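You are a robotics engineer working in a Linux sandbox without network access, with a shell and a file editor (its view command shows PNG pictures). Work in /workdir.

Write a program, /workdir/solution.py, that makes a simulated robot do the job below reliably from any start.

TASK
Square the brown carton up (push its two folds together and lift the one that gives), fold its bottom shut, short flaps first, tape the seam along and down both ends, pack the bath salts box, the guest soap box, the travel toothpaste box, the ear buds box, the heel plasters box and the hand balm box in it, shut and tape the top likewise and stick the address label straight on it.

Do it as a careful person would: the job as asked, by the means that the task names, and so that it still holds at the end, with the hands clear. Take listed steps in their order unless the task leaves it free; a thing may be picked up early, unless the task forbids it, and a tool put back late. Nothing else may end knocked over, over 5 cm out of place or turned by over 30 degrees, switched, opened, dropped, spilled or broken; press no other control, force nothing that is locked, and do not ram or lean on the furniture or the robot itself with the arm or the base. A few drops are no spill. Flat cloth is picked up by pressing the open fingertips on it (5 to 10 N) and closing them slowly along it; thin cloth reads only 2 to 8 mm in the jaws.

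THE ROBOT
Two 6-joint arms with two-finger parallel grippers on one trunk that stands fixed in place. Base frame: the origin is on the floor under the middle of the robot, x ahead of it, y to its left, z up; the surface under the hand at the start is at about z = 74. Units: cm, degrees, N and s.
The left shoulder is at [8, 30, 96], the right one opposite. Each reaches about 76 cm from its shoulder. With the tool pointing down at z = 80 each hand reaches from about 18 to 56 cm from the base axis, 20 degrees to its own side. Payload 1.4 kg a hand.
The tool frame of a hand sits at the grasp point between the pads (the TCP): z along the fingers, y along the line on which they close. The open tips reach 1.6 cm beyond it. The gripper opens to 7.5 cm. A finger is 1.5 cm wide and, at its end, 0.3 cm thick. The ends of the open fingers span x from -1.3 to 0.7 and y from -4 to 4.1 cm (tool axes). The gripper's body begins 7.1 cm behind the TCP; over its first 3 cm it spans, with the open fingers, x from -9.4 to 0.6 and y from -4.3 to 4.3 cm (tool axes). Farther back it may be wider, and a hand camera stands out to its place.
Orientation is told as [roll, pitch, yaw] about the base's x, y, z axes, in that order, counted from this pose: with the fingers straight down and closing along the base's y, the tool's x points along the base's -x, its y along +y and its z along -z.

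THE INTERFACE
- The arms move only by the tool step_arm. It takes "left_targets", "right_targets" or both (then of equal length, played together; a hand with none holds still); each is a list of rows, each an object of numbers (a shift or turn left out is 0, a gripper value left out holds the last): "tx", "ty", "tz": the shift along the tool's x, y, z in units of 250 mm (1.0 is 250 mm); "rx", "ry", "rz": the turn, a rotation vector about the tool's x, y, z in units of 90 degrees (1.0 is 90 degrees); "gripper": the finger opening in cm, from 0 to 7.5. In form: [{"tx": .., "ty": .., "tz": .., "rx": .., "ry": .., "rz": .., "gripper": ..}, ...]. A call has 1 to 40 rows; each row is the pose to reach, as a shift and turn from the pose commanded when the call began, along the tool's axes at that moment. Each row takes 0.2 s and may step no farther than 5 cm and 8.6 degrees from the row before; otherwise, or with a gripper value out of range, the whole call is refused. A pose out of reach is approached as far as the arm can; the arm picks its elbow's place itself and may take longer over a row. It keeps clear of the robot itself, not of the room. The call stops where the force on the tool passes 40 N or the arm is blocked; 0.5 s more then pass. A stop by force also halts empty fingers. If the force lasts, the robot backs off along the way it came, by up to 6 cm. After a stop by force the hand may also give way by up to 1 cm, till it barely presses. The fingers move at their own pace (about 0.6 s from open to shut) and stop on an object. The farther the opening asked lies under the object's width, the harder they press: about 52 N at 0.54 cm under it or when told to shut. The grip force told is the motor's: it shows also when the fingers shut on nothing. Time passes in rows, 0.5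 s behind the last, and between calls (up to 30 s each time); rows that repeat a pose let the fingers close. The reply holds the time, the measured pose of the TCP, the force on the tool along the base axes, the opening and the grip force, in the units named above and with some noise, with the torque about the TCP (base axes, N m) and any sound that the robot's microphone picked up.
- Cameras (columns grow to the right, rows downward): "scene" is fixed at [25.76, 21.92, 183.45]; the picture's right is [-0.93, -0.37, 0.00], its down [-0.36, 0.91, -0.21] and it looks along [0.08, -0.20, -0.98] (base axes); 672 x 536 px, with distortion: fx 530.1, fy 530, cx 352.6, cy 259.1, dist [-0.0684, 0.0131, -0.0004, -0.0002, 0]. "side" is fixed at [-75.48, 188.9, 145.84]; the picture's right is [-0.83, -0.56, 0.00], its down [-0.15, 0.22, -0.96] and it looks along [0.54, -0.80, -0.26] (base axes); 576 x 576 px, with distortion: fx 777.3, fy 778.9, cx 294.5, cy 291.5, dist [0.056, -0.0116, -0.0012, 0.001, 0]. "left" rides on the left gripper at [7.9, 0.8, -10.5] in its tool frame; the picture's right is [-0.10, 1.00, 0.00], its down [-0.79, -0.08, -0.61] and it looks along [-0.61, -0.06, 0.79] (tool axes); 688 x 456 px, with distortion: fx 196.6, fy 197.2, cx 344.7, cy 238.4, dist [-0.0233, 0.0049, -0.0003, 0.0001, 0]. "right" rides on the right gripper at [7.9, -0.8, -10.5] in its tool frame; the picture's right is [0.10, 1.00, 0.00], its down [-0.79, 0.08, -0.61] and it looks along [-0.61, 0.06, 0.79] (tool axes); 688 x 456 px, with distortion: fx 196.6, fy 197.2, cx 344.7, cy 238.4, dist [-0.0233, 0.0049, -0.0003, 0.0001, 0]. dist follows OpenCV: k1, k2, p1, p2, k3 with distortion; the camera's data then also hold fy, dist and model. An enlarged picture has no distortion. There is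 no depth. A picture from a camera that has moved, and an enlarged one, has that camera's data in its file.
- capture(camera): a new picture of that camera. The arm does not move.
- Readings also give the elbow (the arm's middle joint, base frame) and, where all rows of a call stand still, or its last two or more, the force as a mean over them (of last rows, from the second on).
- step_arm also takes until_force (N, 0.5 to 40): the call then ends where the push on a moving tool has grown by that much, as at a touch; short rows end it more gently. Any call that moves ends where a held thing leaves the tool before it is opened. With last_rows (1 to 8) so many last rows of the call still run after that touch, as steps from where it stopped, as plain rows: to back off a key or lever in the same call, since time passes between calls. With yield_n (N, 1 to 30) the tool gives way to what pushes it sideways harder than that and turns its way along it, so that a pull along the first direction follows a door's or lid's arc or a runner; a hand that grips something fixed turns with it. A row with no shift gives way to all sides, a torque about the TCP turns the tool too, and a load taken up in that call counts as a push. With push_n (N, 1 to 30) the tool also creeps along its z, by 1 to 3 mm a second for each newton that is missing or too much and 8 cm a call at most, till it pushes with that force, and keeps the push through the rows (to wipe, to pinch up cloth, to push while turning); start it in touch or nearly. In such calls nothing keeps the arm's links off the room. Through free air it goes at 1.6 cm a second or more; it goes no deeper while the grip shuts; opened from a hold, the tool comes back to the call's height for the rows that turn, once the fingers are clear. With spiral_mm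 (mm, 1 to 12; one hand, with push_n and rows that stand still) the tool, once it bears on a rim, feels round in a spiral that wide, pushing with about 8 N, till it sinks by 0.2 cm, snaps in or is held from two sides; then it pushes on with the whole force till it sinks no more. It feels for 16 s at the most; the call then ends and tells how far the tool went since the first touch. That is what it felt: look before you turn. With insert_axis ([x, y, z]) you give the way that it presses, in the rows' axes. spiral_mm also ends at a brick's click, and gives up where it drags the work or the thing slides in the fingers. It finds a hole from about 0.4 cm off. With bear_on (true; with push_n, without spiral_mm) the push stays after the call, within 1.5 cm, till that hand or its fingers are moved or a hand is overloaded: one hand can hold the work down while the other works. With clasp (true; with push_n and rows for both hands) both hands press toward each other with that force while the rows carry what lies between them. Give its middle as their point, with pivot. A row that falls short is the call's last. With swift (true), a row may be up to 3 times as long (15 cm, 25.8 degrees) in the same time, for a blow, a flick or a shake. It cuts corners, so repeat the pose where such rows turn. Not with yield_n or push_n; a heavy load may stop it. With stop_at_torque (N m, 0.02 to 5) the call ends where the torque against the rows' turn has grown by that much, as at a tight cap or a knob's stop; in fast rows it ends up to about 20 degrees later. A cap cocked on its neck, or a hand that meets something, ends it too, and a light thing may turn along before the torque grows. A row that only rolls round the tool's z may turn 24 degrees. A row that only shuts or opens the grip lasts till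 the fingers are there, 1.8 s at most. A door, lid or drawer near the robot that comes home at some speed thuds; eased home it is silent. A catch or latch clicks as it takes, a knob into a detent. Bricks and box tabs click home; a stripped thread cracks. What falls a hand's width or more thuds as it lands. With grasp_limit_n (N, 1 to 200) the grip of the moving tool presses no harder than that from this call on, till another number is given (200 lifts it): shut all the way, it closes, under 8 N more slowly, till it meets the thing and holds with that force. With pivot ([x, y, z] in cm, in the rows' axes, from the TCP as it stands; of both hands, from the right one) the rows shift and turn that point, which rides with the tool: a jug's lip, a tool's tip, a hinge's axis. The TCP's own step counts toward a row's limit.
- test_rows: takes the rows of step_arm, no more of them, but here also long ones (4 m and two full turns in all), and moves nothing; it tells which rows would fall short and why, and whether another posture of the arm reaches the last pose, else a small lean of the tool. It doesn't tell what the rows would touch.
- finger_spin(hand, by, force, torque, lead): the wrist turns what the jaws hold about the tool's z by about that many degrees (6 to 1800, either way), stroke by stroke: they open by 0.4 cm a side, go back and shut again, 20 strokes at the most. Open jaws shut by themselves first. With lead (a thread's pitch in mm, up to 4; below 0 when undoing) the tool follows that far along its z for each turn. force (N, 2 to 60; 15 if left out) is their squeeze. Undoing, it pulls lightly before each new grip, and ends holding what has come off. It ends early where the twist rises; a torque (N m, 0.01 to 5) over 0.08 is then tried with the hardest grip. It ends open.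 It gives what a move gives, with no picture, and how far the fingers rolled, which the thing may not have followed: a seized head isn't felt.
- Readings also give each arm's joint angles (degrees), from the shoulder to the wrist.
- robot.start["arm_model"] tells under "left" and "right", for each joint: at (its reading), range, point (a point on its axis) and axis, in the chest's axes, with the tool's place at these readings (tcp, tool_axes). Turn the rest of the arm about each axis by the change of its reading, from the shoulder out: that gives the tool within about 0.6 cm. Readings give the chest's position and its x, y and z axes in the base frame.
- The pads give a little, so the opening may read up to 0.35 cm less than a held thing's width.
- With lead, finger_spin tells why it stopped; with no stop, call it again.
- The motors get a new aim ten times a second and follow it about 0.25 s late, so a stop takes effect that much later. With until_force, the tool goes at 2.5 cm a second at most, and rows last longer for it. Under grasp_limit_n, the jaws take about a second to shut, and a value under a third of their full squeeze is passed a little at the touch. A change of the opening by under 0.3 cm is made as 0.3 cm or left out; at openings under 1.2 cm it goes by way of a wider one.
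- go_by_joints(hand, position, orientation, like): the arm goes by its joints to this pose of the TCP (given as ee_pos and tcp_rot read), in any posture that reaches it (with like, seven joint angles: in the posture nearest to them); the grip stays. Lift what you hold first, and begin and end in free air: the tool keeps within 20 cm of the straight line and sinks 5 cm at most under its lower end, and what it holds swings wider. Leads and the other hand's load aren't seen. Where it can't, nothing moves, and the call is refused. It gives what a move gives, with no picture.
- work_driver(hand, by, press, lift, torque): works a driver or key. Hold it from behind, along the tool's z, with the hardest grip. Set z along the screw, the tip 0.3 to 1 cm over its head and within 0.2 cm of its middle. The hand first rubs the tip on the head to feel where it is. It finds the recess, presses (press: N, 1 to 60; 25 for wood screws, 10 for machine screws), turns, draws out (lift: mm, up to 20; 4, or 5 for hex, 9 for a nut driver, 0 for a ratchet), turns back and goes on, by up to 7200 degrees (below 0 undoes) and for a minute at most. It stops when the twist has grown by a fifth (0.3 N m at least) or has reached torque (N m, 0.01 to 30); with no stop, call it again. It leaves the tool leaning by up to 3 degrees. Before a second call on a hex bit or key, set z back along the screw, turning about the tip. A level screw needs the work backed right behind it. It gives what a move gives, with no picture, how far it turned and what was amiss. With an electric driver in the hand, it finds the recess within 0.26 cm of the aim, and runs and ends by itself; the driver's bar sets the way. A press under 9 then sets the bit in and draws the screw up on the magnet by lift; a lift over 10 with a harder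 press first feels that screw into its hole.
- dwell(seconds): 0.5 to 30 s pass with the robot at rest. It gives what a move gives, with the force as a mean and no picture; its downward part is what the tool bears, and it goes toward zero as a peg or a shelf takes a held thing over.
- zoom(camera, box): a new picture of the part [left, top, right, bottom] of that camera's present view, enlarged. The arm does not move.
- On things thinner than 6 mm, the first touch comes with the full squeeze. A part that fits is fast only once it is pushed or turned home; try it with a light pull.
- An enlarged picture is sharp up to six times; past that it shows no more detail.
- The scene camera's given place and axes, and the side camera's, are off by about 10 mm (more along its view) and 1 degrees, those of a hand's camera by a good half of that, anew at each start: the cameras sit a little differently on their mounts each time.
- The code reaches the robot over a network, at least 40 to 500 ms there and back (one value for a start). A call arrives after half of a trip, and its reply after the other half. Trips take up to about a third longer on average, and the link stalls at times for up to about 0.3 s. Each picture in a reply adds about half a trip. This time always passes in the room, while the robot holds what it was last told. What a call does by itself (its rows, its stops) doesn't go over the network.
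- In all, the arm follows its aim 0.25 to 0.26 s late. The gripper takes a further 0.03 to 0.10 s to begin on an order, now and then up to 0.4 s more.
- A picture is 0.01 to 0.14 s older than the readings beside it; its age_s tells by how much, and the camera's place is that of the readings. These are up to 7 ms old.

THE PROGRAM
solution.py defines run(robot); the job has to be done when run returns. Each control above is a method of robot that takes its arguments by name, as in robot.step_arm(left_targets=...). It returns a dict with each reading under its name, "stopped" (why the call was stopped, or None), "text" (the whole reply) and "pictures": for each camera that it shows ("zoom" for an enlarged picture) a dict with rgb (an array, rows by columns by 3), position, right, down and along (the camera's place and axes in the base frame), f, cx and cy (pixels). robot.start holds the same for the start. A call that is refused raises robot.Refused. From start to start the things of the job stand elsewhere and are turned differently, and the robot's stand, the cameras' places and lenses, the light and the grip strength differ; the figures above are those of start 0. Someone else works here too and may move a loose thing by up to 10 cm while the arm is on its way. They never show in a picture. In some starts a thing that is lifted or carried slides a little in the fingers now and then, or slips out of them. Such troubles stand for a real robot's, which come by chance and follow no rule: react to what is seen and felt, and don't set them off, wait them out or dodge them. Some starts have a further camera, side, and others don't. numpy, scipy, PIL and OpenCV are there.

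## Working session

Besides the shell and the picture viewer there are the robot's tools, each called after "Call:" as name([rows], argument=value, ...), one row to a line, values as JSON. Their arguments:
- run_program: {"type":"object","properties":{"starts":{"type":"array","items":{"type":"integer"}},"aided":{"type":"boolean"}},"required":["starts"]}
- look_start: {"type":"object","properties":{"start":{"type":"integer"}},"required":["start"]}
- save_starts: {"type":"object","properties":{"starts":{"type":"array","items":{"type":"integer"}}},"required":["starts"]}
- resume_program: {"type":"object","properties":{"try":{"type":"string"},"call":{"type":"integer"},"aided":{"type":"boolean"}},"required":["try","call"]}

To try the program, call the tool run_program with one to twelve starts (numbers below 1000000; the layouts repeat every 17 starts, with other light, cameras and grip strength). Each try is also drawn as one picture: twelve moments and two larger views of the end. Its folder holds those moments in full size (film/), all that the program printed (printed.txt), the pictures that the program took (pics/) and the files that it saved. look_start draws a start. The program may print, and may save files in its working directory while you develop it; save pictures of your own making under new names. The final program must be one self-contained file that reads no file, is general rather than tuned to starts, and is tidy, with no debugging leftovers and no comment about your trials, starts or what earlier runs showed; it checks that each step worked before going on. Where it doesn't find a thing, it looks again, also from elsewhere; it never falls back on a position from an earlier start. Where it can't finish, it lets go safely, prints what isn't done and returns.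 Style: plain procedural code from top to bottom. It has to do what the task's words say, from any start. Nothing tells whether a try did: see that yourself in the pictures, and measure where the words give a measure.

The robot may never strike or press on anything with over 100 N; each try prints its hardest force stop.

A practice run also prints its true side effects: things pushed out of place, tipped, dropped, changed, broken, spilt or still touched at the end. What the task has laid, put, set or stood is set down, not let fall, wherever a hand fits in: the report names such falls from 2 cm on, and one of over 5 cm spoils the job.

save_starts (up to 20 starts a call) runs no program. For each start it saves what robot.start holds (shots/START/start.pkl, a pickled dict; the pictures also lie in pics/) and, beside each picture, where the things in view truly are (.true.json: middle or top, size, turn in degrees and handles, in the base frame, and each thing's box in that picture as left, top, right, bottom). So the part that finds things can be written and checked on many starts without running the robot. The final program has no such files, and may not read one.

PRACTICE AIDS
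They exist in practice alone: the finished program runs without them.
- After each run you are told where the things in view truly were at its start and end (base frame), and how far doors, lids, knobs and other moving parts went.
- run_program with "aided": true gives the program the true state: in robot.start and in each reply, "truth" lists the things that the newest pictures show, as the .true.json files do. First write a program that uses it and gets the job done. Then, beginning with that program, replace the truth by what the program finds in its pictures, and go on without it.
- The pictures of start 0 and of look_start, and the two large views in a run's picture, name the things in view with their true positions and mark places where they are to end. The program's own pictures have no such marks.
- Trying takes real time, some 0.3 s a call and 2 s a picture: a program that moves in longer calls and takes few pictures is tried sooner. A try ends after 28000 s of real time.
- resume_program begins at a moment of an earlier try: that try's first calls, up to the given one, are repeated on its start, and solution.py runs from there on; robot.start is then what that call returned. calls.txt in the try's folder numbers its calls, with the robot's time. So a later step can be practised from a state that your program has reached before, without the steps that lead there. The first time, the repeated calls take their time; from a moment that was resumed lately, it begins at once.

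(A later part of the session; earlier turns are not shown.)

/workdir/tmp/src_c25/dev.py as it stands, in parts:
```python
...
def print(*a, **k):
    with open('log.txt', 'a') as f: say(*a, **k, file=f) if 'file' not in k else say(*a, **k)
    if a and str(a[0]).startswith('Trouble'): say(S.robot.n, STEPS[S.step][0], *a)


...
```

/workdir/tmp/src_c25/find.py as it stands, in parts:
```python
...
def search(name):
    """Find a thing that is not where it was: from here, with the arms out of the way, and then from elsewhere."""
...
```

```bash
cd /workdir && cat src/job.py && cat src/motion.py
```

```text
# ---------------------------------------------------------------- the job

def keep_watch():
    """Look anew at whatever no longer seems to lie where it was."""
    view = shoot("scene")[0]
    for name in ("gun", *SLOTS):
        if name in S.pose and name not in S.packed:
            quality, in_sight = likeness([without_others(view, name)], name)[:, 0]
            if in_sight > 0.3 and quality < 0.38:
                relocate(name)


def clear_table():
    for _ in range(2):
        keep_watch()
        for name in sorted(SLOTS, key=lambda name: -abs(S.pose[name][0][1] + 7)):
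            if in_the_way(name):
                move_aside(name)


def facing_up():
    """1 if the carton's top is up, -1 if its bottom is, 0 if it lies on a wall."""
    return round(S.pose["carton"][1][2, 2])


def stand_upside_down():
    if facing_up() == 0:
        raise_carton("bottom", UPSIDE_DOWN_SPOTS)
        stand_by("left")
        track()
    require(facing_up() == -1, "the carton does not stand on its top")


def set_square():
    carry_by_short_flaps("bottom", spot_pose(UPSIDE_DOWN_SPOTS[0], "bottom"))
    stand_by(*HANDS)
    track()
    require(abs(S.shear - 90) < 9, "the carton is not square")


def fold_long_flaps(end):
    if not shut_enough(end):
        S.bench = seam_spot(end)
        slide_carton(end, S.bench)
        break_long_flaps(end)
    look_at_flaps(LONG_FACES, end)
    require(shut_enough(end), "the long flaps stand too far open")


def turn_over():
    if facing_up() == -1:
        lay_on_side(LYING_SPOTS)
        stand_by("right")
        track()
    if facing_up() == 0:
        raise_carton("top", UPRIGHT_SPOTS)
        stand_by("left")
        track()
    require(facing_up() == 1, "the carton does not stand upright")
    slide_carton("top", spot_pose(PACKING_SPOT, "top"))
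    look_at_flaps(SHORT_FACES, "top")


def shut_short_top_flaps():
    for name in SLOTS:
        forget(name)
    fold_short_flaps("top")


def put_label_on():
    if "feeder" not in S.blocks:
        take_label()
    if "left" in S.held:
        stick_label()
    check_label()


STEPS = [("find the things", survey), ("lay the tape gun ready", turn_gun), ("make room", clear_table), ("square the carton up", square_up),
         ("stand the carton on its top", stand_upside_down), ("set the carton square", set_square),
         ("fold the short bottom flaps", fold_short_flaps, "bottom"), ("fold the long bottom flaps", fold_long_flaps, "bottom"),
         ("tape the bottom", tape_seam, "bottom"), ("turn the carton over", turn_over),
         *((f"pack the {name}", pack_box, name) for name in SLOTS),
         ("fold the short top flaps", shut_short_top_flaps), ("fold the long top flaps", fold_long_flaps, "top"),
         ("tape the top", tape_seam, "top"), ("stick the label on", put_label_on), ("put the tape gun back", return_gun)]


def release(hand):
    """After a mishap: note what has slipped out of a hand, let go of a pinched flap and draw the hand back."""
    if S.held.get(hand, "label") != "label" and gap(hand) < 1.2:
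        empty_hand(hand)
        fingers(**{hand: 3.0}, grasp_limit_n=200)
    elif hand not in S.held and S.now[hand + "_grip_force"] > 5 and gap(hand) > 0.1:
        fingers(**{hand: min(gap(hand) + 2.5, 7.5)}, grasp_limit_n=200)
    if clearance(moved(riding(hand), where(hand)), room()) < 2.5:
        draw_back(hand)


def put_back(hand):
    """Set what a hand holds down where it was taken from, and stand by."""
    name = S.held.get(hand)
    if name == "gun":
        lay_gun(S.former[name])
    elif name in SLOTS:
        set_box_down(hand, S.taken_at, S.former[name])
    stand_by(hand)


def take_stock():
    if S.seen:
        track()
        for name in ("gun", *SLOTS):
            if name not in S.pose and name not in S.packed:
                search(name)
        keep_watch()


def worked(step, *details):
    try:
        step(*details)
        return True
    except Exception as trouble:
        dbg(trouble_text(trouble))
        print(f"Trouble: {trouble}")
        return False


def recover():
    for step, *details in [(rest, 1.0)] + [(step, hand) for step in (release, put_back) for hand in HANDS[::-1]] + [(take_stock,)]:
        worked(step, *details)


def attempt(step, *details):
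    """Do a step; after a mishap, get the hands free, look at things anew and try again."""
    for _ in range(5):
        if worked(step, *details):
            return True
        recover()
    return False


def run(robot):
    begin(robot)
    begin_seeing()
    for k, (_, step, *details) in enumerate(STEPS):
        if not attempt(step, *details):
            print("Not done: " + "; ".join(what for what, *_ in STEPS[k:]))
            if S.home and step is not return_gun:
                attempt(return_gun)
            return
    print("The parcel is packed, taped and labelled.")


# ---------------------------------------------------------------- moving the arms

class State:
    """What the program knows: the robot, its last readings and what has been measured."""


S = State()


class Trouble(Exception):
    """A step did not work."""


def require(condition, complaint):
    if not condition:
        raise Trouble(complaint)


def begin(robot):
    S.robot = robot
    S.now = robot.start
    S.flaw = {hand: np.zeros(18) for hand in HANDS}
    S.sent = {hand: read_pose(hand) for hand in HANDS}
    S.lead = {hand: np.zeros(6) for hand in HANDS}
    S.unsure, S.packed, S.awkward = set(), set(), set()
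    S.goal, S.load, S.held, S.grip, S.carried, S.pose, S.blocks, S.flaps = ({} for _ in range(8))
    S.shear, S.sounds, S.home, S.seen, S.on_the_way = 2.0, [], None, None, None


def other(hand):
    return HANDS[hand == "left"]


def read_pose(hand):
    return np.array(S.now[hand + "_ee_pos"], float), rpy(*S.now[hand + "_tcp_rot"])


def sag(q):
    """How far the arm's weight bends the joints beyond their readings."""
    upper, fore, last = np.radians(np.moveaxis(np.cumsum(q[..., 1:4], -1), -1, 0))
    swing = np.radians(q[..., 4])
    return vec(0, 0.49 * np.sin(upper) + 0.37 * np.sin(fore - 0.24), 0, 0.64 * np.sin(last), 0.47 * np.cos(last) * np.sin(swing), 0)


def true_base(hand, flaw):
    """A flaw holds six joint offsets, the camera mount's shift and turn, and the arm base's; the base's told place
    makes up for most of what the offsets would shift a hand that points down."""
    return arm_base(hand) + flaw[12:15] + 0.43 * (flaw[2] + flaw[3]) * X, from_rotvec(np.radians(flaw[15:18] - 0.9 * Y))


def pose_at(hand, q, flaw=None):
    """Where the tool truly is at these joint readings."""
    flaw = S.flaw[hand] if flaw is None else flaw
    (p, R), (base, tilt) = forward(hand, q + sag(q) + flaw[:6]), true_base(hand, flaw)
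    return base + (p - arm_base(hand)) @ tilt.T, tilt @ R


def joints_at(hand, pose):
    """The joint readings that put the tool truly at this pose."""
    base, tilt = true_base(hand, S.flaw[hand])
    q = inverse(hand, arm_base(hand) + (pose[0] - base) @ tilt, tilt.T @ pose[1]) - S.flaw[hand][:6]
    return q - sag(q)


def wrench(push, lever):
    return np.r_[push, np.cross(lever, push) / 100]


def placed(point, R, offset, push=np.zeros(3)):
    """The pose that puts a point riding with the tool at a place, where it exerts a force."""
    return point - R @ offset, R, wrench(push, R @ offset)


def joints_to_send(hand, pose):
    """The joint angles to ask for a true pose; its third part, if any, is a force and torque to exert there."""
    q = joints_at(hand, pose)
    effort = pose[2] if len(pose) > 2 else np.zeros(6)
    if hand in S.load:
        weight, centre = S.load[hand]
        effort = effort + wrench(weight * Z, pose[1] @ centre)
    return q + np.degrees(jacobian(hand, q) @ effort / JOINT_STIFFNESS)


def joint_slack(q):
    """Degrees left before the nearest joint's end; below zero where a pose is out of reach."""
    return np.minimum(q - JOINT_LOW, JOINT_HIGH - q).min(-1)


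def slack(hand, pose):
    return joint_slack(joints_at(hand, pose))


def where(hand):
    return pose_at(hand, inverse(hand, *read_pose(hand)))


def aimed(hand):
    return S.goal.get(hand) or pose_at(hand, inverse(hand, *S.sent[hand]))


def falls_short(hand):
    return aimed(hand)[0] - where(hand)[0]


def gap(hand):
    return S.now[hand + "_finger_gap"]


def between(a, b, t):
    """The pose a fraction t of the way from pose a to pose b."""
    push = sum(share * pose[2] for share, pose in ((1 - t, a), (t, b)) if len(pose) > 2)
    return a[0] + t * (b[0] - a[0]), a[1] @ from_rotvec(t * rotvec(a[1].T @ b[1])), push + np.zeros(6)


def rows_between(pairs, step, swing):
    """How many rows it takes to get from the first to the second pose of all these pairs."""
    count = max(max(norm(b[0] - a[0]) / step, angle_between(a[1], b[1]) / swing) for a, b in pairs)
    return max(1, math.ceil(count - 1e-6))


def as_row(origin, pose):
    shift = origin[1].T @ (pose[0] - origin[0]) / 25.0
    spin = rotvec(origin[1].T @ pose[1]) / (math.pi / 2)
    return dict(zip(("tx", "ty", "tz", "rx", "ry", "rz"), map(float, (*shift, *spin))))


def move(left=None, right=None, step=2.0, swing=6.0, grip=None, hold=0, **options):
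    """Lead the hands through lists of true poses.

    Each joint's aim runs ahead by what its friction would hold it back."""
    paths = {hand: path for hand, path in (("left", left), ("right", right)) if path}
    require(paths and all(slack(hand, pose) > -4 for hand, path in paths.items() for pose in path), "a place is out of reach")
    last = {hand: aimed(hand) for hand in paths}
    joints = {hand: joints_to_send(hand, last[hand]) for hand in paths}
    rows = []
    for k in range(max(len(path) for path in paths.values())):
        goal = {hand: path[min(k, len(path) - 1)] for hand, path in paths.items()}
        count = rows_between([(forward(h, joints[h]), forward(h, joints_to_send(h, goal[h]))) for h in paths], step, swing)
        for i in range(count):
            rows.append({})
            for hand in paths:
                q = joints_to_send(hand, between(last[hand], goal[hand], (i + 1) / count))
                S.lead[hand] = np.clip(S.lead[hand] + 2 * (q - joints[hand]), -JOINT_LAG, JOINT_LAG)
                joints[hand], rows[-1][hand] = q, forward(hand, q + S.lead[hand])
        last = goal
    S.goal.update(last)
    play(rows + rows[-1:] * hold, grip, **options)


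def play(rows, grip=None, **options):
    """Send rows of poses, as the motors read them, in as few calls as they allow."""
    hands, queue, S.sounds = list(rows[0]), [], []
    for before, row in zip([S.sent] + rows, rows):
        count = rows_between([(before[hand], row[hand]) for hand in hands], 4.8, 8.3)
        queue += [{hand: between(before[hand], row[hand], (i + 1) / count)[:2] for hand in hands} for i in range(count)]
    while queue:
        part = list(itertools.takewhile(lambda row: all(angle_between(S.sent[h][1], row[h][1]) < 150 for h in hands), queue[:40]))
        queue = queue[len(part):]
        call = {hand + "_targets": [as_row(S.sent[hand], row[hand]) for row in part] for hand in hands}
        for hand, opening in (grip or {}).items():
            call[hand + "_targets"][0]["gripper"] = float(opening)
        S.now = S.robot.step_arm(**call, **options)
        S.sounds += re.findall(r"\w+", S.now.get("heard") or "")
        misses = [float(cm) + float(degrees) / 4 for cm, degrees in re.findall(r"short by ([\d.]+) cm and ([\d.]+) deg", S.now["text"])]
        if misses:
            S.unsure.update(hands)
        if S.now["stopped"] or max(misses, default=0) > 2.5:
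            for hand in hands:
                way = [S.sent[hand]] + [row[hand] for row in part]
                S.sent[hand] = read_pose(hand) if "the measured one" in S.now["text"] else nearest_on(way, read_pose(hand))
                S.goal.pop(hand, None)
                S.unsure.add(hand)
            raise Trouble("a move was stopped")
        S.sent.update(part[-1])


def reset_aim(hand):
    """After a stop or at a joint's end it is not known just where the motors aim; in free air, tell them anew."""
    p, R = S.sent[hand]
    if joint_slack(inverse(hand, p, R)) < 1:
        return
    angles = Rotation.from_matrix(R @ TOOL_DOWN).as_euler("xyz", degrees=True)
    dbg('reaim', hand, hand in S.unsure, S.held.get(hand), p, falls_short(hand))
    try:
        S.now = S.robot.go_by_joints(hand=hand, position=list(map(float, p)), orientation=list(map(float, angles)))
        dbg('reaimed', falls_short(hand), S.now["stopped"])
        S.unsure.discard(hand)
    except S.robot.Refused:
        pass


def nearest_on(path, pose):
    """The pose on a path that lies nearest to the given one."""
    options = [between(a, b, t)[:2] for a, b in zip(path, path[1:]) for t in np.linspace(0, 1, 11)]
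    return min(options, key=lambda o: norm(o[0] - pose[0]) + 0.1 * angle_between(o[1], pose[1]))


def fingers(rows=4, **openings):
    """Open or shut the fingers; their jolt at a touch can stop the call, and then they are told once more."""
    options = {key: openings.pop(key) for key in list(openings) if key not in HANDS}
    try:
        play([{hand: S.sent[hand] for hand in openings}] * rows, openings, **options)
    except Trouble:
        play([{hand: S.sent[hand] for hand in openings}] * rows, openings, **options)


def rest(seconds=0.5):
    S.now = S.robot.dwell(seconds=seconds)


def settle(tolerance=0.15, **goals):
    """Make up for what the soft joints fall short of these poses, in free air."""
    for _ in range(3):
        paths = {}
        for hand, goal in goals.items():
            p, R = where(hand)
            if norm(goal[0] - p) > tolerance or angle_between(goal[1], R) > 6 * tolerance:
                sent = aimed(hand)
                paths[hand] = [(sent[0] + 0.7 * (goal[0] - p), from_rotvec(0.7 * rotvec(goal[1] @ R.T)) @ sent[1])]
        if not paths:
            return
        move(**paths)
```

```bash
cd /workdir && grep -n -E "^== |tape the|press|landed|above|laid|Trouble|in hand|held|cut" runs/139_start167/log.txt | sed -n 1,200p | awk -F: '$1>0' | tail -60 | cut -c1-260
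```

```text
44:  [call 146 step_arm: stopped in row 5 (left hand): the held thing left the tool; the comman F [-0.4, -0.3, -0.9] [0.3, -0.8, -1.0]]
45:146 TROUBLE Trouble('a move was stopped') @ clear_table:2915 > move_aside:2810 > shift_box:2660 > set_box_down:2649 > go:685 > move:321 > play:347  th=2.0  [47.3, 5.4, 74.2] -97.0 0
46:Trouble: a move was stopped
131:338 held th=87.4 lb=152 lt=1 rb=148 [36.4, -6.9, 86.6] -66.0 90
160:420 in hand fit [45.7 45.3 77.  45.8]
166:433 press roller [-11.6   0.2  -5.1] b=8 C [46.1, -14.4, 86.6] -27.0
167:435 press roller [-7.3  0.4 -5.8] b=1 C [42.8, -12.5, 86.6] -23.0
168:437 press roller [-3.7  0.7 -6.1] b=-4 C [39.5, -11.2, 86.6] -21.0
169:437 TROUBLE Trouble('the tape does not take hold') @ tape_seam:2442 > start_strip:2358 > require:190  th=87.4 bb=90 fb=90 lb=93 rb=90 [39.5, -11.2, 86.6] -21.0 90
170:Trouble: the tape does not take hold
173:484 TROUBLE Trouble('the carton is not to be made out') @ take_stock:3007 > track:3274 > track:1459 > require:190  th=89.9 lb=91 [54.6, 27.6, 91.1] -1.0 171
174:Trouble: the carton is not to be made out
175:520 TROUBLE Trouble('the carton is not to be made out') @ tape_seam:2432 > look_at_flaps:1803 > track:3274 > track:1459 > require:190  th=89.9 lb=91 [54.6, 27.6, 91.1] -1.0 171
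176:Trouble: the carton is not to be made out
177:557 TROUBLE Trouble('the carton is not to be made out') @ take_stock:3007 > track:3274 > track:1459 > require:190  th=89.9 lb=91 [54.6, 27.6, 91.1] -1.0 171
178:Trouble: the carton is not to be made out
179:593 TROUBLE Trouble('the carton is not to be made out') @ tape_seam:2432 > look_at_flaps:1803 > track:3274 > track:1459 > require:190  th=89.9 lb=91 [54.6, 27.6, 91.1] -1.0 171
180:Trouble: the carton is not to be made out
181:630 TROUBLE Trouble('the carton is not to be made out') @ take_stock:3007 > track:3274 > track:1459 > require:190  th=89.9 lb=91 [54.6, 27.6, 91.1] -1.0 171
182:Trouble: the carton is not to be made out
185:667 TROUBLE Trouble('a place is out of reach') @ tape_seam:2434 > slide_carton:2141 > reach_in:2019 > go:665 > require:190  th=89.9 lb=91 [54.6, 27.6, 91.1] -1.0 171
186:Trouble: a place is out of reach
188:741 TROUBLE Trouble('the carton is not to be made out') @ tape_seam:2432 > look_at_flaps:1803 > track:3274 > track:1459 > require:190  th=89.9 lb=91 [54.6, 27.6, 91.1] -1.0 171
189:Trouble: the carton is not to be made out
191:== checkpoint end at call 779 t=1423.4
```

```bash
cd /workdir && cat src/dev.py | head -150; ls runs/139_start167 runs/139_start168
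```

```text
# ---------------------------------------------------------------- DEV harness
import pickle, os, traceback, time
from PIL import Image
np.set_printoptions(precision=2, suppress=True, linewidth=200, legacy="1.25")
cs = cos_sin


class Counter:
    def __init__(self, robot, n=0):
        self._r = robot; self.n = n; self.start = robot.start; self.Refused = robot.Refused
        self.truth = {}; self.union = {}
        self._t(robot.start)

    def _t(self, r):
        if r.get("truth"):
            self.truth = {k: t for k, t in self.truth.items() if "now" not in t}
        for t in r.get("truth") or []:
            self.truth[t["name"]] = self.union[t["name"]] = t

    def __getattr__(self, name):
        f = getattr(self._r, name)
        def call(**k):
            try:
                r = f(**k)
            finally:
                self.n += 1
            self._t(r)
            for key in r:
                if "sound" in key or "heard" in key: print(f"  [call {self.n} {key}: {r[key]}]")
            if r.get("stopped"):
                print(f"  [call {self.n} {name}: {r['stopped'][:70]} F {r.get('left_ft_force')} {r.get('right_ft_force')}]")
            for l in r.get("text", "").split("\n"):
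                if name != "test_rows" and any(w in l for w in ("short", "clear of", "reach")): print(f"  [call {self.n} text: {l[:250]}]")
            return r
        return call


def checkpoint(name):
    d = {k: v for k, v in S.__dict__.items() if k != "robot"}
    d["now"] = {k: v for k, v in S.now.items() if k not in ("pictures", "truth")}
    d.pop("debug", None)
    if "wide" in d: d["wide"] = {k: dict(p, rgb=np.zeros(p["rgb"].shape[:2] + (0,), np.uint8)) for k, p in S.wide.items()}
    pickle.dump((S.robot.n, d), open(f"ck_{name}.pkl", "wb"))
    print(f"== checkpoint {name} at call {S.robot.n} t={S.now['clock']}")


def dev_begin(robot, resume=None):
    if resume:
        n, d = pickle.loads(resume)
        S.__dict__.update(d)
        S.robot = Counter(robot, n)
        for k in ('carried', 'pose', 'blocks', 'flaps', 'held', 'grip'): S.__dict__.setdefault(k, {})
        S.sounds = []; S.__dict__.setdefault('unsure', set()); S.__dict__.setdefault('packed', set()); S.__dict__.setdefault('awkward', set())
        S.__dict__.setdefault('lead', {h: np.zeros(6) for h in HANDS})
        S.load = {h: l for h, l in S.__dict__.get('load', {}).items() if l[0]}
    else:
        begin(Counter(robot)); S.flaps = {}


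def show(tag="", hands=HANDS):
    for h in hands:
        p, R = where(h); a = aimed(h)
        print(f"{S.robot.n} {tag} {h[0]} tip={(p + R @ TIP).round(1)} lag={(a[0] - p).round(1)} F={force(h).round(0)} gap={gap(h)}".replace("  ", " "))


def project_dev(pic, P):
    A = np.array([pic["right"], pic["down"], pic["along"]])
    c = (np.atleast_2d(P) - pic["position"]) @ A.T
    x = c[:, :2] / c[:, 2:]
    if "dist" in pic:
        r2 = (x ** 2).sum(1, keepdims=True)
        x = x * (1 + pic["dist"][0] * r2 + pic["dist"][1] * r2 ** 2)
    return x * pic["f"] + [pic["cx"], pic["cy"]]


def snap(name, centre=None, size=40, cams=("scene", "side")):
    """Save enlarged pictures round a point."""
    ims = []
    for cam in cams:
        if cam in ("left", "right"):
            ims.append(S.robot.capture(camera=cam)["pictures"][cam]["rgb"]); continue
        if cam not in S.cams:
            continue
        c = S.cams[cam]
        u = project_dev(c, centre)[0]
        w = size / np.linalg.norm(np.array(centre) - c["position"]) * c["f"] / 2
        H, W = c["shape"]
        u = np.clip(u, [w, w * 0.8], [W - w, H - w * 0.8])
        box = [int(max(0, u[0] - w)), int(max(0, u[1] - w * 0.8)), int(min(W, u[0] + w)), int(min(H, u[1] + w * 0.8))]
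        ims.append(S.robot.zoom(camera=cam, box=box)["pictures"]["zoom"]["rgb"])
    ims = [cv2.resize(i, (int(i.shape[1] * 480 / i.shape[0]), 480), interpolation=cv2.INTER_AREA) for i in ims]
    Image.fromarray(np.hstack(ims)).save(f"s_{name}.png")


def dev_cams(robot):
    S.cams = {k: dict({a: b for a, b in p.items() if a != "rgb"}, shape=p["rgb"].shape[:2]) for k, p in robot.start["pictures"].items() if k in ("scene", "side")}


def close_up(name, hand, point, size):
    """Enlarged hand camera picture round a point."""
    c = S.robot.capture(camera=hand)["pictures"][hand]
    u = project_dev(c, point)[0]
    w = size / np.linalg.norm(np.array(point) - c["position"]) * c["f"] / 2
    H, W = c["rgb"].shape[:2]
    box = [int(max(0, u[0] - w)), int(max(0, u[1] - w * 0.75)), int(min(W, u[0] + w)), int(min(H, u[1] + w * 0.75))]
    try:
        z = S.robot.zoom(camera=hand, box=box)["pictures"]["zoom"]
    except Exception as e:
        print("zoom failed", box, e); z = c
    Image.fromarray(z["rgb"]).save(f"s_{name}.png")
    return z


def theta(T):
    for k, t in T.items():
        if k.endswith("left wall") or k.endswith("right wall"): return t["now"]
        if k.endswith("back wall"): return round(180 - t["now"], 1)


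def desc(hand, P):
    z = P[1][:, 2]
    return f"(hd {heading_of(z):.0f} lean {np.degrees(np.arccos(-z[2])):.0f} q {joints_at(hand, P)[3:].round(0)})"


def peek(name, hand, eye, target, size):
    """dev: hand camera close-up from a place"""
    cam = vec(7.9, 0.8 * SIDE[hand], -10.5)
    R = ORIENTATIONS[ORIENTATIONS @ unit(vec(0.05, 0, 1)) @ unit(target - eye) > 0.96]
    poses = eye - R @ cam, R
    m = margin(hand, poses, riding(hand), room(), body_balls(other(hand), where(other(hand)), riding(other(hand))))
    k = m.argmax(); print('peek', name, m[k].round(1))
    if m[k] > 0.3:
        go(hand, pick(poses, k)); close_up(name, hand, target, size)


NAMES = {'brown carton': 'carton', 'red tape gun': 'gun', 'address label': 'label', 'packing leaflet': 'leaflet'}


def errors(T=None, only=None):
    out = []
    for k, t in (T or S.robot.truth).items():
        n = NAMES.get(k, k)
        if n not in THINGS or only and n not in only: continue
        if n not in S.pose: out.append(n[:5] + ' MISSING'); continue
        p, R = S.pose[n]
        if n == 'carton': p = point_of((p, R), wall_frame('front', S.shear)[0])
        e = p - t['centre']; out.append(f"{n[:5]} {e[0]:.1f},{e[1]:.1f},{wrap(heading_of(R[:,0])-t['yaw'],180 if 'box' in n else 360):.0f}")
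    return '|'.join(sorted(out))
runs/139_start167:
calls.txt
ck_01.pkl
ck_02.pkl
ck_03.pkl
ck_04.pkl
ck_05.pkl
ck_06.pkl
ck_07.pkl
ck_08.pkl
ck_end.pkl
film
film.png
log.txt
pics
printed.txt
rec_0067_relocate.pkl
rec_0071_relocate.pkl
rec_0083_relocate.pkl
rec_0086_relocate.pkl
rec_0101_relocate.pkl
rec_0104_relocate.pkl
rec_0121_relocate.pkl
rec_0124_relocate.pkl
rec_0133_track.pkl
rec_0136_relocate.pkl
rec_0155_track.pkl
rec_0163_relocate.pkl
rec_0172_track.pkl
rec_0175_relocate.pkl
rec_0192_relocate.pkl
rec_0196_track.pkl
rec_0204_track.pkl
rec_0211_track.pkl
rec_0220_track.pkl
rec_0238_track.pkl
rec_0247_track.pkl
rec_0259_track.pkl
rec_0265_track.pkl
rec_0275_track.pkl
rec_0282_track.pkl
rec_0293_track.pkl
rec_0300_track.pkl
rec_0331_track.pkl
rec_0346_track.pkl
rec_0352_track.pkl
rec_0362_track.pkl
rec_0369_track.pkl
rec_0402_track.pkl
rec_0407_track.pkl
rec_0409_relocate.pkl
rec_0413_relocate.pkl
rec_0420_hand.pkl
rec_0422_track.pkl
rec_0484_track.pkl
rec_0520_track.pkl
rec_0557_track.pkl
rec_0593_track.pkl
rec_0630_track.pkl
rec_0666_track.pkl
rec_0704_track.pkl
rec_0741_track.pkl
rec_0778_track.pkl
s_0428.png
solution.py

runs/139_start168:
calls.txt
ck_01.pkl
ck_02.pkl
ck_03.pkl
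ck_04.pkl
ck_05.pkl
ck_06.pkl
ck_07.pkl
ck_08.pkl
ck_09.pkl
ck_10.pkl
ck_11.pkl
ck_12.pkl
ck_13.pkl
ck_14.pkl
ck_15.pkl
ck_16.pkl
ck_17.pkl
ck_18.pkl
ck_end.pkl
film
film.png
log.txt
pics
printed.txt
rec_0068_relocate.pkl
rec_0072_relocate.pkl
rec_0085_track.pkl
rec_0097_relocate.pkl
rec_0101_relocate.pkl
rec_0112_relocate.pkl
rec_0115_relocate.pkl
rec_0136_relocate.pkl
rec_0138_relocate.pkl
rec_0154_relocate.pkl
rec_0156_relocate.pkl
rec_0164_relocate.pkl
rec_0181_track.pkl
rec_0185_relocate.pkl
rec_0189_relocate.pkl
rec_0198_relocate.pkl
rec_0211_track.pkl
rec_0219_relocate.pkl
rec_0227_relocate.pkl
rec_0238_relocate.pkl
rec_0242_track.pkl
rec_0251_track.pkl
rec_0259_track.pkl
rec_0268_track.pkl
rec_0286_track.pkl
rec_0295_track.pkl
rec_0307_track.pkl
rec_0314_track.pkl
rec_0324_track.pkl
rec_0331_track.pkl
rec_0342_track.pkl
rec_0349_track.pkl
rec_0380_track.pkl
rec_0395_track.pkl
rec_0401_track.pkl
rec_0411_track.pkl
rec_0418_track.pkl
rec_0451_track.pkl
rec_0456_track.pkl
rec_0457_relocate.pkl
rec_0460_relocate.pkl
rec_0467_hand.pkl
rec_0469_track.pkl
rec_0511_track.pkl
rec_0550_track.pkl
rec_0555_track.pkl
rec_0565_track.pkl
rec_0571_track.pkl
rec_0581_track.pkl
rec_0586_track.pkl
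rec_0589_relocate.pkl
rec_0603_relocate.pkl
rec_0613_relocate.pkl
rec_0620_track.pkl
rec_0624_relocate.pkl
rec_0634_hand.pkl
rec_0643_track.pkl
rec_0646_relocate.pkl
rec_0663_relocate.pkl
rec_0670_relocate.pkl
rec_0677_hand.pkl
rec_0685_track.pkl
rec_0694_relocate.pkl
rec_0708_relocate.pkl
rec_0719_hand.pkl
rec_0727_track.pkl
rec_0731_relocate.pkl
rec_0746_relocate.pkl
rec_0757_hand.pkl
rec_0765_track.pkl
rec_0768_relocate.pkl
rec_0778_hand.pkl
rec_0787_track.pkl
rec_0790_relocate.pkl
rec_0800_track.pkl
rec_0803_relocate.pkl
rec_0809_relocate.pkl
rec_0815_track.pkl
rec_0817_relocate.pkl
rec_0832_relocate.pkl
rec_0841_hand.pkl
rec_0850_track.pkl
rec_0858_track.pkl
rec_0889_track.pkl
rec_0904_track.pkl
rec_0910_track.pkl
rec_0920_track.pkl
rec_0927_track.pkl
rec_0960_track.pkl
rec_0965_track.pkl
rec_0966_relocate.pkl
rec_0969_relocate.pkl
rec_0976_hand.pkl
rec_0978_track.pkl
rec_1021_track.pkl
rec_1028_track.pkl
rec_1034_track.pkl
rec_1035_relocate.pkl
rec_1047_relocate.pkl
rec_1054_track.pkl
rec_1061_track.pkl
rec_1062_relocate.pkl
rec_1065_relocate.pkl
rec_1072_hand.pkl
rec_1074_track.pkl
rec_1133_track.pkl
rec_1140_track.pkl
rec_1146_track.pkl
rec_1152_track.pkl
rec_1162_track.pkl
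rec_1168_track.pkl
rec_1174_track.pkl
rec_1184_track.pkl
s_0474.png
s_0515_endleft.png
s_0520_endright.png
s_0983.png
s_1079.png
solution.py
```

```bash
cd /workdir && sed -n 150,175p runs/139_start167/log.txt | cut -c1-240; echo ------; awk '/checkpoint 18/{f=1} f' runs/139_start168/log.txt | cut -c1-220 | head -90
```

```text
390 push left 30 [5.9 1.6 0. ] [-0.5 -1.2  0. ] [0.9 8.5 2.5]  th=87.4 bb=14 fb=53 ft=2 lb=93 rb=90 [46.1, -13.7, 86.6] -27.0 90
391 push left 30 [8.  1.2 0.1] [-0.2 -0.8  0.2] [1.5 8.4 3.7]  th=87.4 bb=19 fb=53 ft=2 lb=93 rb=90 [46.2, -13.6, 86.6] -27.0 90
392 push left 30 [ 9.4 -0.1  0.1] [0.4 0.2 0.8] [-1.9  9.6  4. ]  th=87.8 bb=36 fb=53 ft=1 lb=93 rb=90 [46.2, -13.6, 86.6] -27.0 90
393 push left 45 [ 8.6 -0.3  0.1] [ 0.5 -0.1  1.2] [5.3 4.3 6.5]  th=88.4 bb=57 fb=53 ft=2 lb=93 rb=90 [46.2, -13.6, 86.6] -27.0 90
394 push left 60 [ 7.2  0.2 -0.1] [ 0.3 -0.4  0.6] [-2.6  8.   6.8]  th=88.1 bb=66 fb=53 ft=2 lb=93 rb=90 [46.1, -13.7, 86.6] -27.0 90
402 TRACK true [49.8 -7.6 86.6] hd -27 up [ 0.  0. -1.] th 87 fb=53 ft=2 lb=93 rb=90 | prior (0.1,0.5,-0.0) hd -0.1 sh -0 lb+4 rb+7 | seen (0.0,-0.3,-0.0) hd -0.1 sh 0 lb+4 rb+7 0.92
DONE fold the long bottom flaps cpu 3 == checkpoint 08 at call 402 t=897.7
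407 TRACK true [49.8 -7.6 86.6] hd -27 up [ 0.  0. -1.] th 87 fb=53 ft=2 lb=93 rb=90 | prior (0.0,-0.3,-0.0) hd -0.1 sh 0 lb+4 rb+7 | seen (0.0,-0.3,-0.0) hd -0.1 sh 0 lb+4 rb+7 0.93
409 SEEN gun -0.2,-0.0,-3 moved 0.1
413 SEEN gun -0.1,-0.4,0 moved 0.4
420 in hand fit [45.7 45.3 77.  45.8]
420 INHAND gun prior [-0.8 -1.1  0.9] seen [-0.8 -1.1  0.9] turned 0.0
422 TRACK true [49.8 -7.6 86.6] hd -27 up [ 0. -0. -1.] th 87 bb=33 fb=53 lb=93 rb=90 | prior (-0.0,-0.3,-0.0) hd -0.0 sh 0 lb+4 rb+7 | seen (-0.0,-0.3,-0.0) hd -0.0 sh -0 lb+4 rb+7 0.92
425 reaim left False None [ 44.5  -4.  100.1] [-0.2  0.1 -0.7]
426 reaimed [-0.2  0.2 -0.4] None
430 HELD  th=87.4 bb=90 fb=90 lb=93 rb=90 [46.0, -14.4, 86.6] -27.0 90 drift -0.6 z 0.5 roll 0.05
433 press roller [-11.6   0.2  -5.1] b=8 C [46.1, -14.4, 86.6] -27.0
435 press roller [-7.3  0.4 -5.8] b=1 C [42.8, -12.5, 86.6] -23.0
437 press roller [-3.7  0.7 -6.1] b=-4 C [39.5, -11.2, 86.6] -21.0
437 TROUBLE Trouble('the tape does not take hold') @ tape_seam:2442 > start_strip:2358 > require:190  th=87.4 bb=90 fb=90 lb=93 rb=90 [39.5, -11.2, 86.6] -21.0 90
Trouble: the tape does not take hold
442 reaim right False gun [ 39.3 -60.7  80.2] [-0.6  0.  -0.7]
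443 reaimed [-0.5  0.  -0.6] None
484 TROUBLE Trouble('the carton is not to be made out') @ take_stock:3007 > track:3274 > track:1459 > require:190  th=89.9 lb=91 [54.6, 27.6, 91.1] -1.0 171
Trouble: the carton is not to be made out
520 TROUBLE Trouble('the carton is not to be made out') @ tape_seam:2432 > look_at_flaps:1803 > track:3274 > track:1459 > require:190  th=89.9 lb=91 [54.6, 27.6, 91.1] -1.0 171
------
DONE fold the long top flaps cpu 3 == checkpoint 18 at call 960 t=2085.6
965 TRACK true [49.2 -8.2 79.2] hd -28 up [-0. -0.  1.] th 88 bb=90 bt=53 lt=88 rt=89 | prior (0.1,-0.1,-0.0) hd -0.4 sh -0  | seen (0.1,-0.1,-0.0) hd -0.4 sh -0  0.9
966 SEEN gun -0.1,0.0,-1 moved 0.1
969 SEEN gun 0.0,-0.0,0 moved 0.1
976 in hand fit [69.9 43.2 64.3 37.4]
976 INHAND gun prior [-0.5 -0.9  0.6] seen [-0.2 -0.5  0.1] turned 0.8
978 TRACK true [49.2 -8.1 79.2] hd -28 up [-0. -0.  1.] th 88 bt=53 ft=33 lt=88 rt=89 | prior (0.1,-0.1,-0.0) hd -0.4 sh -0  | seen (0.0,-0.1,-0.0) hd -0.3 sh 0  0.88
985 HELD  th=87.6 bt=90 ft=90 lb=90 lt=90 [52.5, -1.2, 79.2] -28.0 90 drift -0.6 z 0.3 roll 0.04
  [call 988 heard: rip, snap, rip]
988 press roller [-11.5   0.1  -4.7] b=8 C [52.5, -1.2, 79.2] -28.0
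  [call 989 heard: rip]
990 above roller [-9.3  0.3  1.1] b=9 C [52.5, -1.2, 79.2] -28.0
991 landed roller [-10.1  -0.4   0.7] b=11 C [52.5, -1.2, 79.2] -28.0
992 laid roller [-8.5 -0.3  0.4] b=12 C [52.5, -1.2, 79.2] -28.0 8
  [call 993 heard: snap, rip, rip]
993 laid roller [-1.  -0.   0.3] b=13 C [52.5, -1.2, 79.2] -28.0 10
996 reaim left False None [36.8 34.6 99.2] [0.4 0.2 0.4]
997 reaimed [0.4 0.3 0.4] None
  [call 999 heard: rip, rip, rip, rip, rip, rip]
999 laid roller [9.2 0.4 0.1] b=31 C [52.5, -1.2, 79.2] -28.0 10
999 hold 3.9
  [call 1005 heard: rip, rip]
1005 laid roller [12.2  0.3 -4.5] b=58 C [52.5, -1.2, 79.2] -28.0 9
  [call 1006 heard: rip, snap, rip]
1006 laid roller [12.1  0.4 -6.2] b=56 C [52.5, -1.2, 79.2] -28.0 9
  [call 1007 heard: snap]
1007 cut roller [12.3 -0.7 -5.2] b=28 C [52.5, -1.2, 79.2] -28.0
1021 TRACK true [49.2 -8.2 79.2] hd -28 up [-0. -0.  1.] th 88 bb=90 bt=90 lt=90 rt=90 | prior (0.0,-0.1,-0.0) hd -0.3 sh 0  | seen (-0.1,-0.0,-0.0) hd -0.2 sh -0  0.8
1022 brighter [-0.1 -3.1 -3.1 -2.9 -2.6] redder [-0.   2.1  2.1  2.   2. ]
1022 brighter [-0.1] redder [-0.]
1022 TROUBLE Trouble('the tape does not cover the seam') @ tape_seam:2453 > require:190  th=87.6 bb=90 bt=90 lt=90 rt=90 [52.5, -1.2, 79.2] -28.0 90
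Trouble: the tape does not cover the seam
1028 TRACK true [49.2 -8.2 79.2] hd -28 up [-0. -0.  1.] th 88 bb=90 bt=90 lt=90 rt=90 | prior (-0.1,-0.0,-0.0) hd -0.2 sh -0  | seen (-0.0,-0.0,-0.0) hd -0.2 sh -0  0.86
1034 TRACK true [49.2 -8.2 79.2] hd -28 up [-0. -0.  1.] th 88 bb=90 bt=90 lt=90 rt=90 | prior (-0.0,-0.0,-0.0) hd -0.2 sh -0  | seen (-0.0,-0.0,-0.0) hd -0.2 sh 0 bt-19 0.8
1035 SEEN gun -1.6,0.4,3 moved 0.1
1047 SEEN gun -0.0,0.1,0 moved 1.6
1047 TROUBLE Trouble('the gun has moved') @ tape_seam:2435 > fetch_gun:2244 > take_gun:2200 > stayed:1384 > require:190  th=None  [52.5, -1.2, 79.2] -28.0 90
Trouble: the gun has moved
1049 reaim right False None [ 35.7 -35.7  98.8] [ 0.4 -0.3  0.3]
1050 reaimed [ 0.4 -0.3  0.4] None
1054 TRACK true [49.2 -8.2 79.2] hd -28 up [-0. -0.  1.] th 88 bb=90 bt=90 lt=90 rt=90 | prior (-0.0,-0.0,-0.0) hd -0.2 sh 0 bt-19 | seen (-0.1,-0.0,-0.0) hd -0.3 sh 0 bt-19 0.73
1057 reaim right False None [ 35.7 -35.7  98.8] [ 0.3 -0.3  0.4]
1058 reaimed [ 0.3 -0.3  0.3] None
1061 TRACK true [49.2 -8.2 79.2] hd -28 up [-0. -0.  1.] th 88 bb=90 bt=90 lt=90 rt=90 | prior (-0.1,-0.0,-0.0) hd -0.3 sh 0 bt-19 | seen (-0.1,-0.0,-0.0) hd -0.3 sh 0 bt-16 0.74
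1062 SEEN gun -0.1,0.3,-0 moved 0.2
1065 SEEN gun -0.0,-0.1,1 moved 0.4
1072 in hand fit [63.9 34.1 71.6 33.2]
1072 INHAND gun prior [-0.5 -0.8  0.6] seen [-0.4 -0.8 -0. ] turned 1.1
1074 TRACK true [49.2 -8.1 79.2] hd -28 up [-0. -0.  1.] th 88 bt=90 ft=90 lt=90 rt=90 | prior (-0.1,-0.0,-0.0) hd -0.3 sh 0 bt-16 ft-16 | seen (-0.1,-0.1,-0.0) hd -0.2 sh 0 bt-16 ft-16 0.71
1081 HELD  th=87.6 bt=90 ft=90 lb=90 lt=90 [52.5, -1.3, 79.2] -28.0 90 drift -0.1 z 0.3 roll 0.06
1084 press roller [-11.8   0.1  -4.8] b=8 C [52.5, -1.3, 79.2] -28.0
1086 press roller [-9.   0.4 -5.7] b=4 C [50.3, -0.2, 79.2] -29.0
  [call 1088 heard: rip]
1088 press roller [-4.9  0.9 -6.3] b=-2 C [46.4, 1.5, 79.2] -29.0
  [call 1089 heard: snap, rip]
  [call 1090 heard: snap]
1090 above roller [-9.3  0.2  1.1] b=9 C [46.4, 1.5, 79.2] -29.0
1091 landed roller [-9.4  0.2 -0.1] b=10 C [46.4, 1.5, 79.2] -29.0
1092 laid roller [-5.5  5.  -7.2] b=3 C [46.4, 1.5, 79.2] -29.0 12
1093 laid roller [-4.5  4.9 -5. ] b=14 C [46.4, 1.6, 79.2] -29.0 12
1096 reaim left False None [36.8 34.6 99.2] [0.4 0.3 0.4]
1097 reaimed [0.4 0.2 0.4] None
1099 laid roller [12.2 10.9 -9.1] b=24 C [34.7, 9.6, 79.2] -57.0 12
1099 hold 3.8
1105 laid roller [ 6.9  4.9 -2.6] b=66 C [34.7, 9.7, 79.2] -57.0 9
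1106 laid roller [ 5.8  6.  -3.6] b=66 C [34.7, 9.7, 79.2] -57.0 11
1107 cut roller [ 6.7  1.3 -4.3] b=35 C [34.7, 9.7, 79.2] -57.0
1108 cut roller [ 6.2  0.6 -3.9] b=30 C [34.7, 9.7, 79.2] -57.0
1109 cut roller [ 5.8  0.1 -4. ] b=24 C [34.7, 9.7, 79.2] -57.0
1115 reaim right False gun [ 40.4 -62.7  81.2] [-0.3  0.  -0.7]
1116 reaimed [-0.3  0.1 -0.7] None
1133 TRACK true [29.   7.7 79.3] hd -47 up [ 0. -0.  1.] th 88 bt=90 ft=90 lb=90 lt=90 | prior (20.2,-15.9,-0.0) hd 19.6 sh 0  | seen (0.0,-0.0,-0.0) hd -0.2 sh 0  0.78
1134 brighter [-0.2 -1.  -0.3  0.7  1.9] redder [-0.   1.4  1.   0.6  0.1]
1134 TROUBLE Trouble('the tape does not cover the seam') @ tape_seam:2453 > require:190  th=87.6 bt=90 ft=90 lb=90 lt=90 [34.4, 13.1, 79.2] -48.0 90
Trouble: the tape does not cover the seam
1140 TRACK true [29.   7.7 79.3] hd -47 up [ 0. -0.  1.] th 88 bt=90 ft=90 lb=90 lt=90 | prior (0.0,-0.0,-0.0) hd -0.2 sh 0  | seen (0.0,-0.0,-0.0) hd -0.2 sh 0  0.79
1146 TRACK true [29.   7.7 79.3] hd -47 up [ 0. -0.  1.] th 88 bt=90 ft=90 lb=90 lt=90 | prior (0.0,-0.0,-0.0) hd -0.2 sh 0  | seen (0.0,0.0,-0.0) hd -0.2 sh -0 bt-40 ft-4 0.75
1146 slide left 2.8 (hd -94 lean 59 q [  8.  53. -10.]) (hd -73 lean 59 q [ 15.  35. -37.])
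1152 TRACK true [29.   7.7 79.2] hd -48 up [-0. -0.  1.] th 88 bb=90 bt=90 ft=90 lt=90 rt=90 | prior (0.0,0.1,-0.0) hd -0.2 sh -0 bt-40 ft-4 | seen (-0.0,0.1,-0.0) hd 0.0 sh -0 bt-40 ft-4 0.63
1154 TROUBLE Trouble('the fingers missed the flap') @ tape_seam:2434 > slide_carton:2143 > carry:2031 > pinched:2026 > require:190  th=87.6 bt=90 ft=90 lt=90 rb=90 rt=90 [34.4, 13.1, 79.2] -48.0 90
Trouble: the fingers missed the flap
1162 TRACK true [29.   7.7 79.3] hd -47 up [ 0. -0.  1.] th 88 bt=90 ft=90 lb=90 lt=90 | prior (-0.0,0.1,-0.0) hd -0.0 sh -0 bt-40 ft-4 | seen (0.0,0.0,-0.0) hd -0.2 sh -0 bt-40 ft-4 0.75
1168 TRACK true [29.   7.7 79.3] hd -47 up [ 0. -0.  1.] th 88 bt=90 ft=90 lb=90 lt=90 | prior (0.0,0.0,-0.0) hd -0.2 sh -0 bt-40 ft-4 | seen (0.0,0.0,-0.0) hd -0.2 sh -0 bt-39 ft-4 0.74
1168 slide left 2.8 (hd -94 lean 59 q [  7.  53. -10.]) (hd -73 lean 59 q [ 15.  35. -37.])
1174 TRACK true [29.   7.7 79.2] hd -48 up [-0. -0.  1.] th 88 bb=90 bt=90 ft=90 lt=90 rt=90 | prior (0.0,0.0,-0.0) hd -0.1 sh -0 bt-39 ft-4 | seen (0.0,0.1,-0.0) hd 0.1 sh -0 bt-39 ft-4 0.61
1176 TROUBLE Trouble('the fingers missed the flap') @ tape_seam:2434 > slide_carton:2143 > carry:2031 > pinched:2026 > require:190  th=87.6 bt=90 ft=90 lt=90 rb=90 rt=90 [34.4, 13.1, 79.2] -48.0 90
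Trouble: the fingers missed the flap
1184 TRACK true [29.   7.7 79.3] hd -47 up [ 0. -0.  1.] th 88 bt=90 ft=90 lb=90 lt=90 | prior (0.0,0.1,-0.0) hd 0.0 sh -0 bt-39 ft-4 | seen (0.0,0.0,-0.0) hd -0.1 sh 0 bt-39 ft-4 0.71
== checkpoint end at call 1185 t=2544.3
```

```bash
cd /workdir && python3 - <<'E'
import glob,re,os
# statistics of the presses in start_strip over recent dev runs
for d in sorted(glob.glob('runs/1[23]*_start*')):
    f=d+'/log.txt'
    if not os.path.exists(f): continue
    L=open(f).read().split('\n')
    seq=[];cur=[]
    for i,l in enumerate(L):
        m=re.match(r'(\d+) press roller \[(.*?)\] b=(-?\d+)',l)
        if m:
            h=re.search(r'call %s heard: (.*)\]'%m[1],L[i-1])
            cur.append((m[2].split(),h[1] if h else '-'))
        elif cur and not 'heard' in l:
            seq.append(cur);cur=[]
    for s in seq:
        if len(s)>1: print(d[5:],s)
    globals().setdefault('N',[0])[0]+=len(seq)
print(N)
E
```

```text
122_start107 [(['-10.', '0.8', '-5.8'], '-'), (['-9.2', '0.7', '-5.9'], '-'), (['-7.9', '0.8', '-6.'], '-')]
122_start107 [(['-11.2', '0.5', '-5.5'], '-'), (['-8.6', '0.8', '-6.'], '-'), (['-5.7', '1.1', '-6.6'], '-')]
122_start107 [(['-10.', '0.', '-5.'], '-'), (['-9.7', '0.1', '-5.'], '-'), (['-9.', '-0.1', '-4.8'], '-')]
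124_start106 [(['-11.6', '0.5', '-6.3'], '-'), (['-10.2', '0.6', '-6.7'], '-'), (['-9.6', '0.7', '-7.'], '-')]
130_start134 [(['-11.6', '0.', '-5.'], '-'), (['-9.6', '0.3', '-5.6'], 'rip')]
139_start167 [(['-11.6', '0.2', '-5.1'], '-'), (['-7.3', '0.4', '-5.8'], '-'), (['-3.7', '0.7', '-6.1'], '-')]
139_start168 [(['-11.8', '0.1', '-4.8'], '-'), (['-9.', '0.4', '-5.7'], '-'), (['-4.9', '0.9', '-6.3'], 'rip')]
[147]
```

```bash
cd /workdir && sed -n 428,440p runs/139_start167/calls.txt | cut -c1-300; cat tools/ck_from_rec.py; sed -n 150,260p src/dev.py; cat exp/t2.py; grep -n "def with_tip" -A6 src/*.py; grep -n "JOINT_STIFFNESS\|JOINT_LAG" src/kin.py
```

```text
428 940.2 s step_arm
429 940.3 s zoom
430 940.4 s capture
431 943.1 s step_arm
432 945.1 s step_arm
433 948.7 s step_arm
434 952.4 s step_arm
435 956.6 s step_arm
436 960.8 s step_arm
437 965.6 s step_arm
438 967.2 s dwell
439 972.0 s step_arm
440 976.5 s step_arm
import sys,pickle
rec,ck,n,out=sys.argv[1:5]
d=pickle.load(open(rec,'rb')); _,s=pickle.load(open(ck,'rb'))
s.update(d['prior']); s['now']=d['rec'][0]['now']
pickle.dump((int(n),s),open(out,'wb'))
    return '|'.join(sorted(out))


_make_view = make_view
REC = []


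def make_view(camera, picture):
    """dev: keep every picture for offline work"""
    if REC is not None and hasattr(S.robot, 'n'):
        REC.append(dict(camera=camera, n=S.robot.n, pic=dict(picture, rgb=cv2.imencode('.png', picture['rgb'])[1]), now={k: v for k, v in S.now.items() if k not in ('pictures', 'truth', 'text')}))
    return _make_view(camera, picture)


def force(hand):
    return np.array(S.now[hand + "_ft_force"], float)


def dbg(*a):
    if not getattr(S, 'quiet', 0) and a != (None,):
        print(getattr(getattr(S, 'robot', None), 'n', ''), *[round(float(x), 1) if isinstance(x, (float, np.floating)) or isinstance(x, np.ndarray) and x.ndim == 0 else x.round(1) if isinstance(x, np.ndarray) else x for x in a])


CHEAT = set()


def flap_text(T):
    return " ".join("".join(w[0] for w in k.split()[2:4]) + f"={t['now']:.0f}" for k, t in sorted(T.items()) if 'now' in t and 'flap' in k and abs(t['now']) > 0.7)


def fl(tag=''):
    T = S.robot.truth; c = T.get('brown carton', {})
    return f"{tag} th={theta(T)} {flap_text(T)} {c.get('centre')} {c.get('yaw')} {c.get('tilt')}"


def carton_truth(T):
    A = []; B = []; th = theta(T) or S.shear; flaps = {}
    if 'brown carton' in T: A.append(wall_frame('front', th)[0]); B.append(T['brown carton']['centre'])
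    for w in SHORT_FACES + LONG_FACES:
        if f'brown carton {w} wall' in T: A.append(wall_frame(w, th)[0]); B.append(T[f'brown carton {w} wall']['centre'])
        for e in ENDS:
            t = T.get(f'brown carton {w} {e} flap')
            if t: A.append(flap_frame(w, e, 0, th)[0]); B.append(t['pivot']); flaps[w, e] = t['now']
    if 'brown carton inside' in T: A.append(wall_frame('front', th)[0] + vec(0, -7.675, -4.5)); B.append(T['brown carton inside']['top'])
    A = np.array(A); B = np.array(B)
    if len(A) < 3 or np.linalg.svd(A - A.mean(0))[1][1] < 2:
        return None
    R = Rotation.align_vectors(B - B.mean(0), A - A.mean(0))[0].as_matrix()
    return (B.mean(0) - R @ A.mean(0), R), th, flaps


def carton_error(true, pose=None, shear=None, flaps=None):
    if not true: return 'no truth'
    (O, R), th, fa = true
    pose = pose or S.pose['carton']; shear = shear or S.shear; flaps = S.flaps if flaps is None else flaps
    e = pose[0] - O
    return (f"({e[0]:.1f},{e[1]:.1f},{e[2]:.1f}) hd {wrap(heading_of(pose[1][:, 0]) - heading_of(R[:, 0])):.1f} sh {shear - th:.0f} " +
            " ".join(k[0][0] + k[1][0] + f"{flaps.get(k, 0) - a:+.0f}" for k, a in sorted(fa.items()) if abs(flaps.get(k, 0) - a) > 3))


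def state_copy():
    import copy
    d = {k: v for k, v in S.__dict__.items() if k not in ("robot", "now", "wide")}
    return copy.deepcopy(d)


def dump(name, **more):
    pickle.dump(dict(rec=REC[:], truth=dict(S.robot.union), **more), open(f'rec_{S.robot.n:04d}_{name}.pkl', 'wb')); REC.clear()


_track, _relocate, _look_in_hand = track, relocate, look_in_hand


def track(*flaps, **k):
    if not hasattr(S.robot, 'union'): return _track(*flaps, **k)
    S.robot.union = {}; REC.clear(); prior = state_copy(); result = None
    try:
        result = _track(*flaps, **k)
    except Trouble:
        if 'carton' not in CHEAT: raise
    finally:
        true = carton_truth(S.robot.union)
        dump('track', prior=prior, flaps=flaps)
    if true:
        (O, R), th, fa = true
        print(f"{S.robot.n} TRACK true {O.round(1)} hd {heading_of(R[:, 0]):.0f} up {R[2].round(2)} th {th:.0f} {flap_text(S.robot.union)} | prior {carton_error(true, prior['pose'].get('carton'), prior['shear'], prior['flaps'])} | seen {carton_error(true)} {result and np.round(result, 2)}")
        if 'carton' in CHEAT:
            S.flaps.update(fa); note_carton((O, R), th)
    else:
        print(S.robot.n, 'TRACK no truth', result, fl())
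    return result


def relocate(name):
    if name == 'carton' or not hasattr(S.robot, 'union'): return _relocate(name)
    S.robot.union = {}; REC.clear(); prior = state_copy()
    result = _relocate(name)
    print(S.robot.n, 'SEEN', errors(S.robot.union, [name]), 'moved', norm(S.pose[name][0] - prior['pose'].get(name, S.pose[name])[0]).round(1))
    dump('relocate', prior=prior, thing=name)
    return result


def look_in_hand(hand, *a):
    S.robot.union = {}; REC.clear(); prior = state_copy(); name = S.held[hand]
    _look_in_hand(hand, *a)
    t = {NAMES.get(k, k): t for k, t in S.robot.union.items()}.get(name)
    at = lambda grip: compose(where(hand), invert(grip))
    if t: print(S.robot.n, 'INHAND', name, 'prior', (at(prior['grip'][hand])[0] - t['centre']).round(1), 'seen', (at(S.grip[hand])[0] - t['centre']).round(1), 'turned', angle_between(prior['grip'][hand][1], S.grip[hand][1]).round(1))
    dump('hand', prior=prior, hand=hand)


def main():
    S.home = S.__dict__.get('home')
    run_steps(S.step + 1)
src/fold.py:12:def with_tip(pose, push, tip=TIP_BALL):
src/fold.py-13-    """The same pose, pushing with the fingertips."""
src/fold.py-14-    return placed(point_of(pose, tip), pose[1], tip, push)
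src/fold.py-15-
src/fold.py-16-
src/fold.py-17-def facing(face):
src/fold.py-18-    pair = SHORT_FACES if face in SHORT_FACES else LONG_FACES
23:JOINT_STIFFNESS = np.array([80.0, 80.0, 80.0, 11.0, 11.0, 11.0])
24:JOINT_LAG = np.array([0.24, 0.55, 0.55, 0.5, 0.45, 0.4])
```

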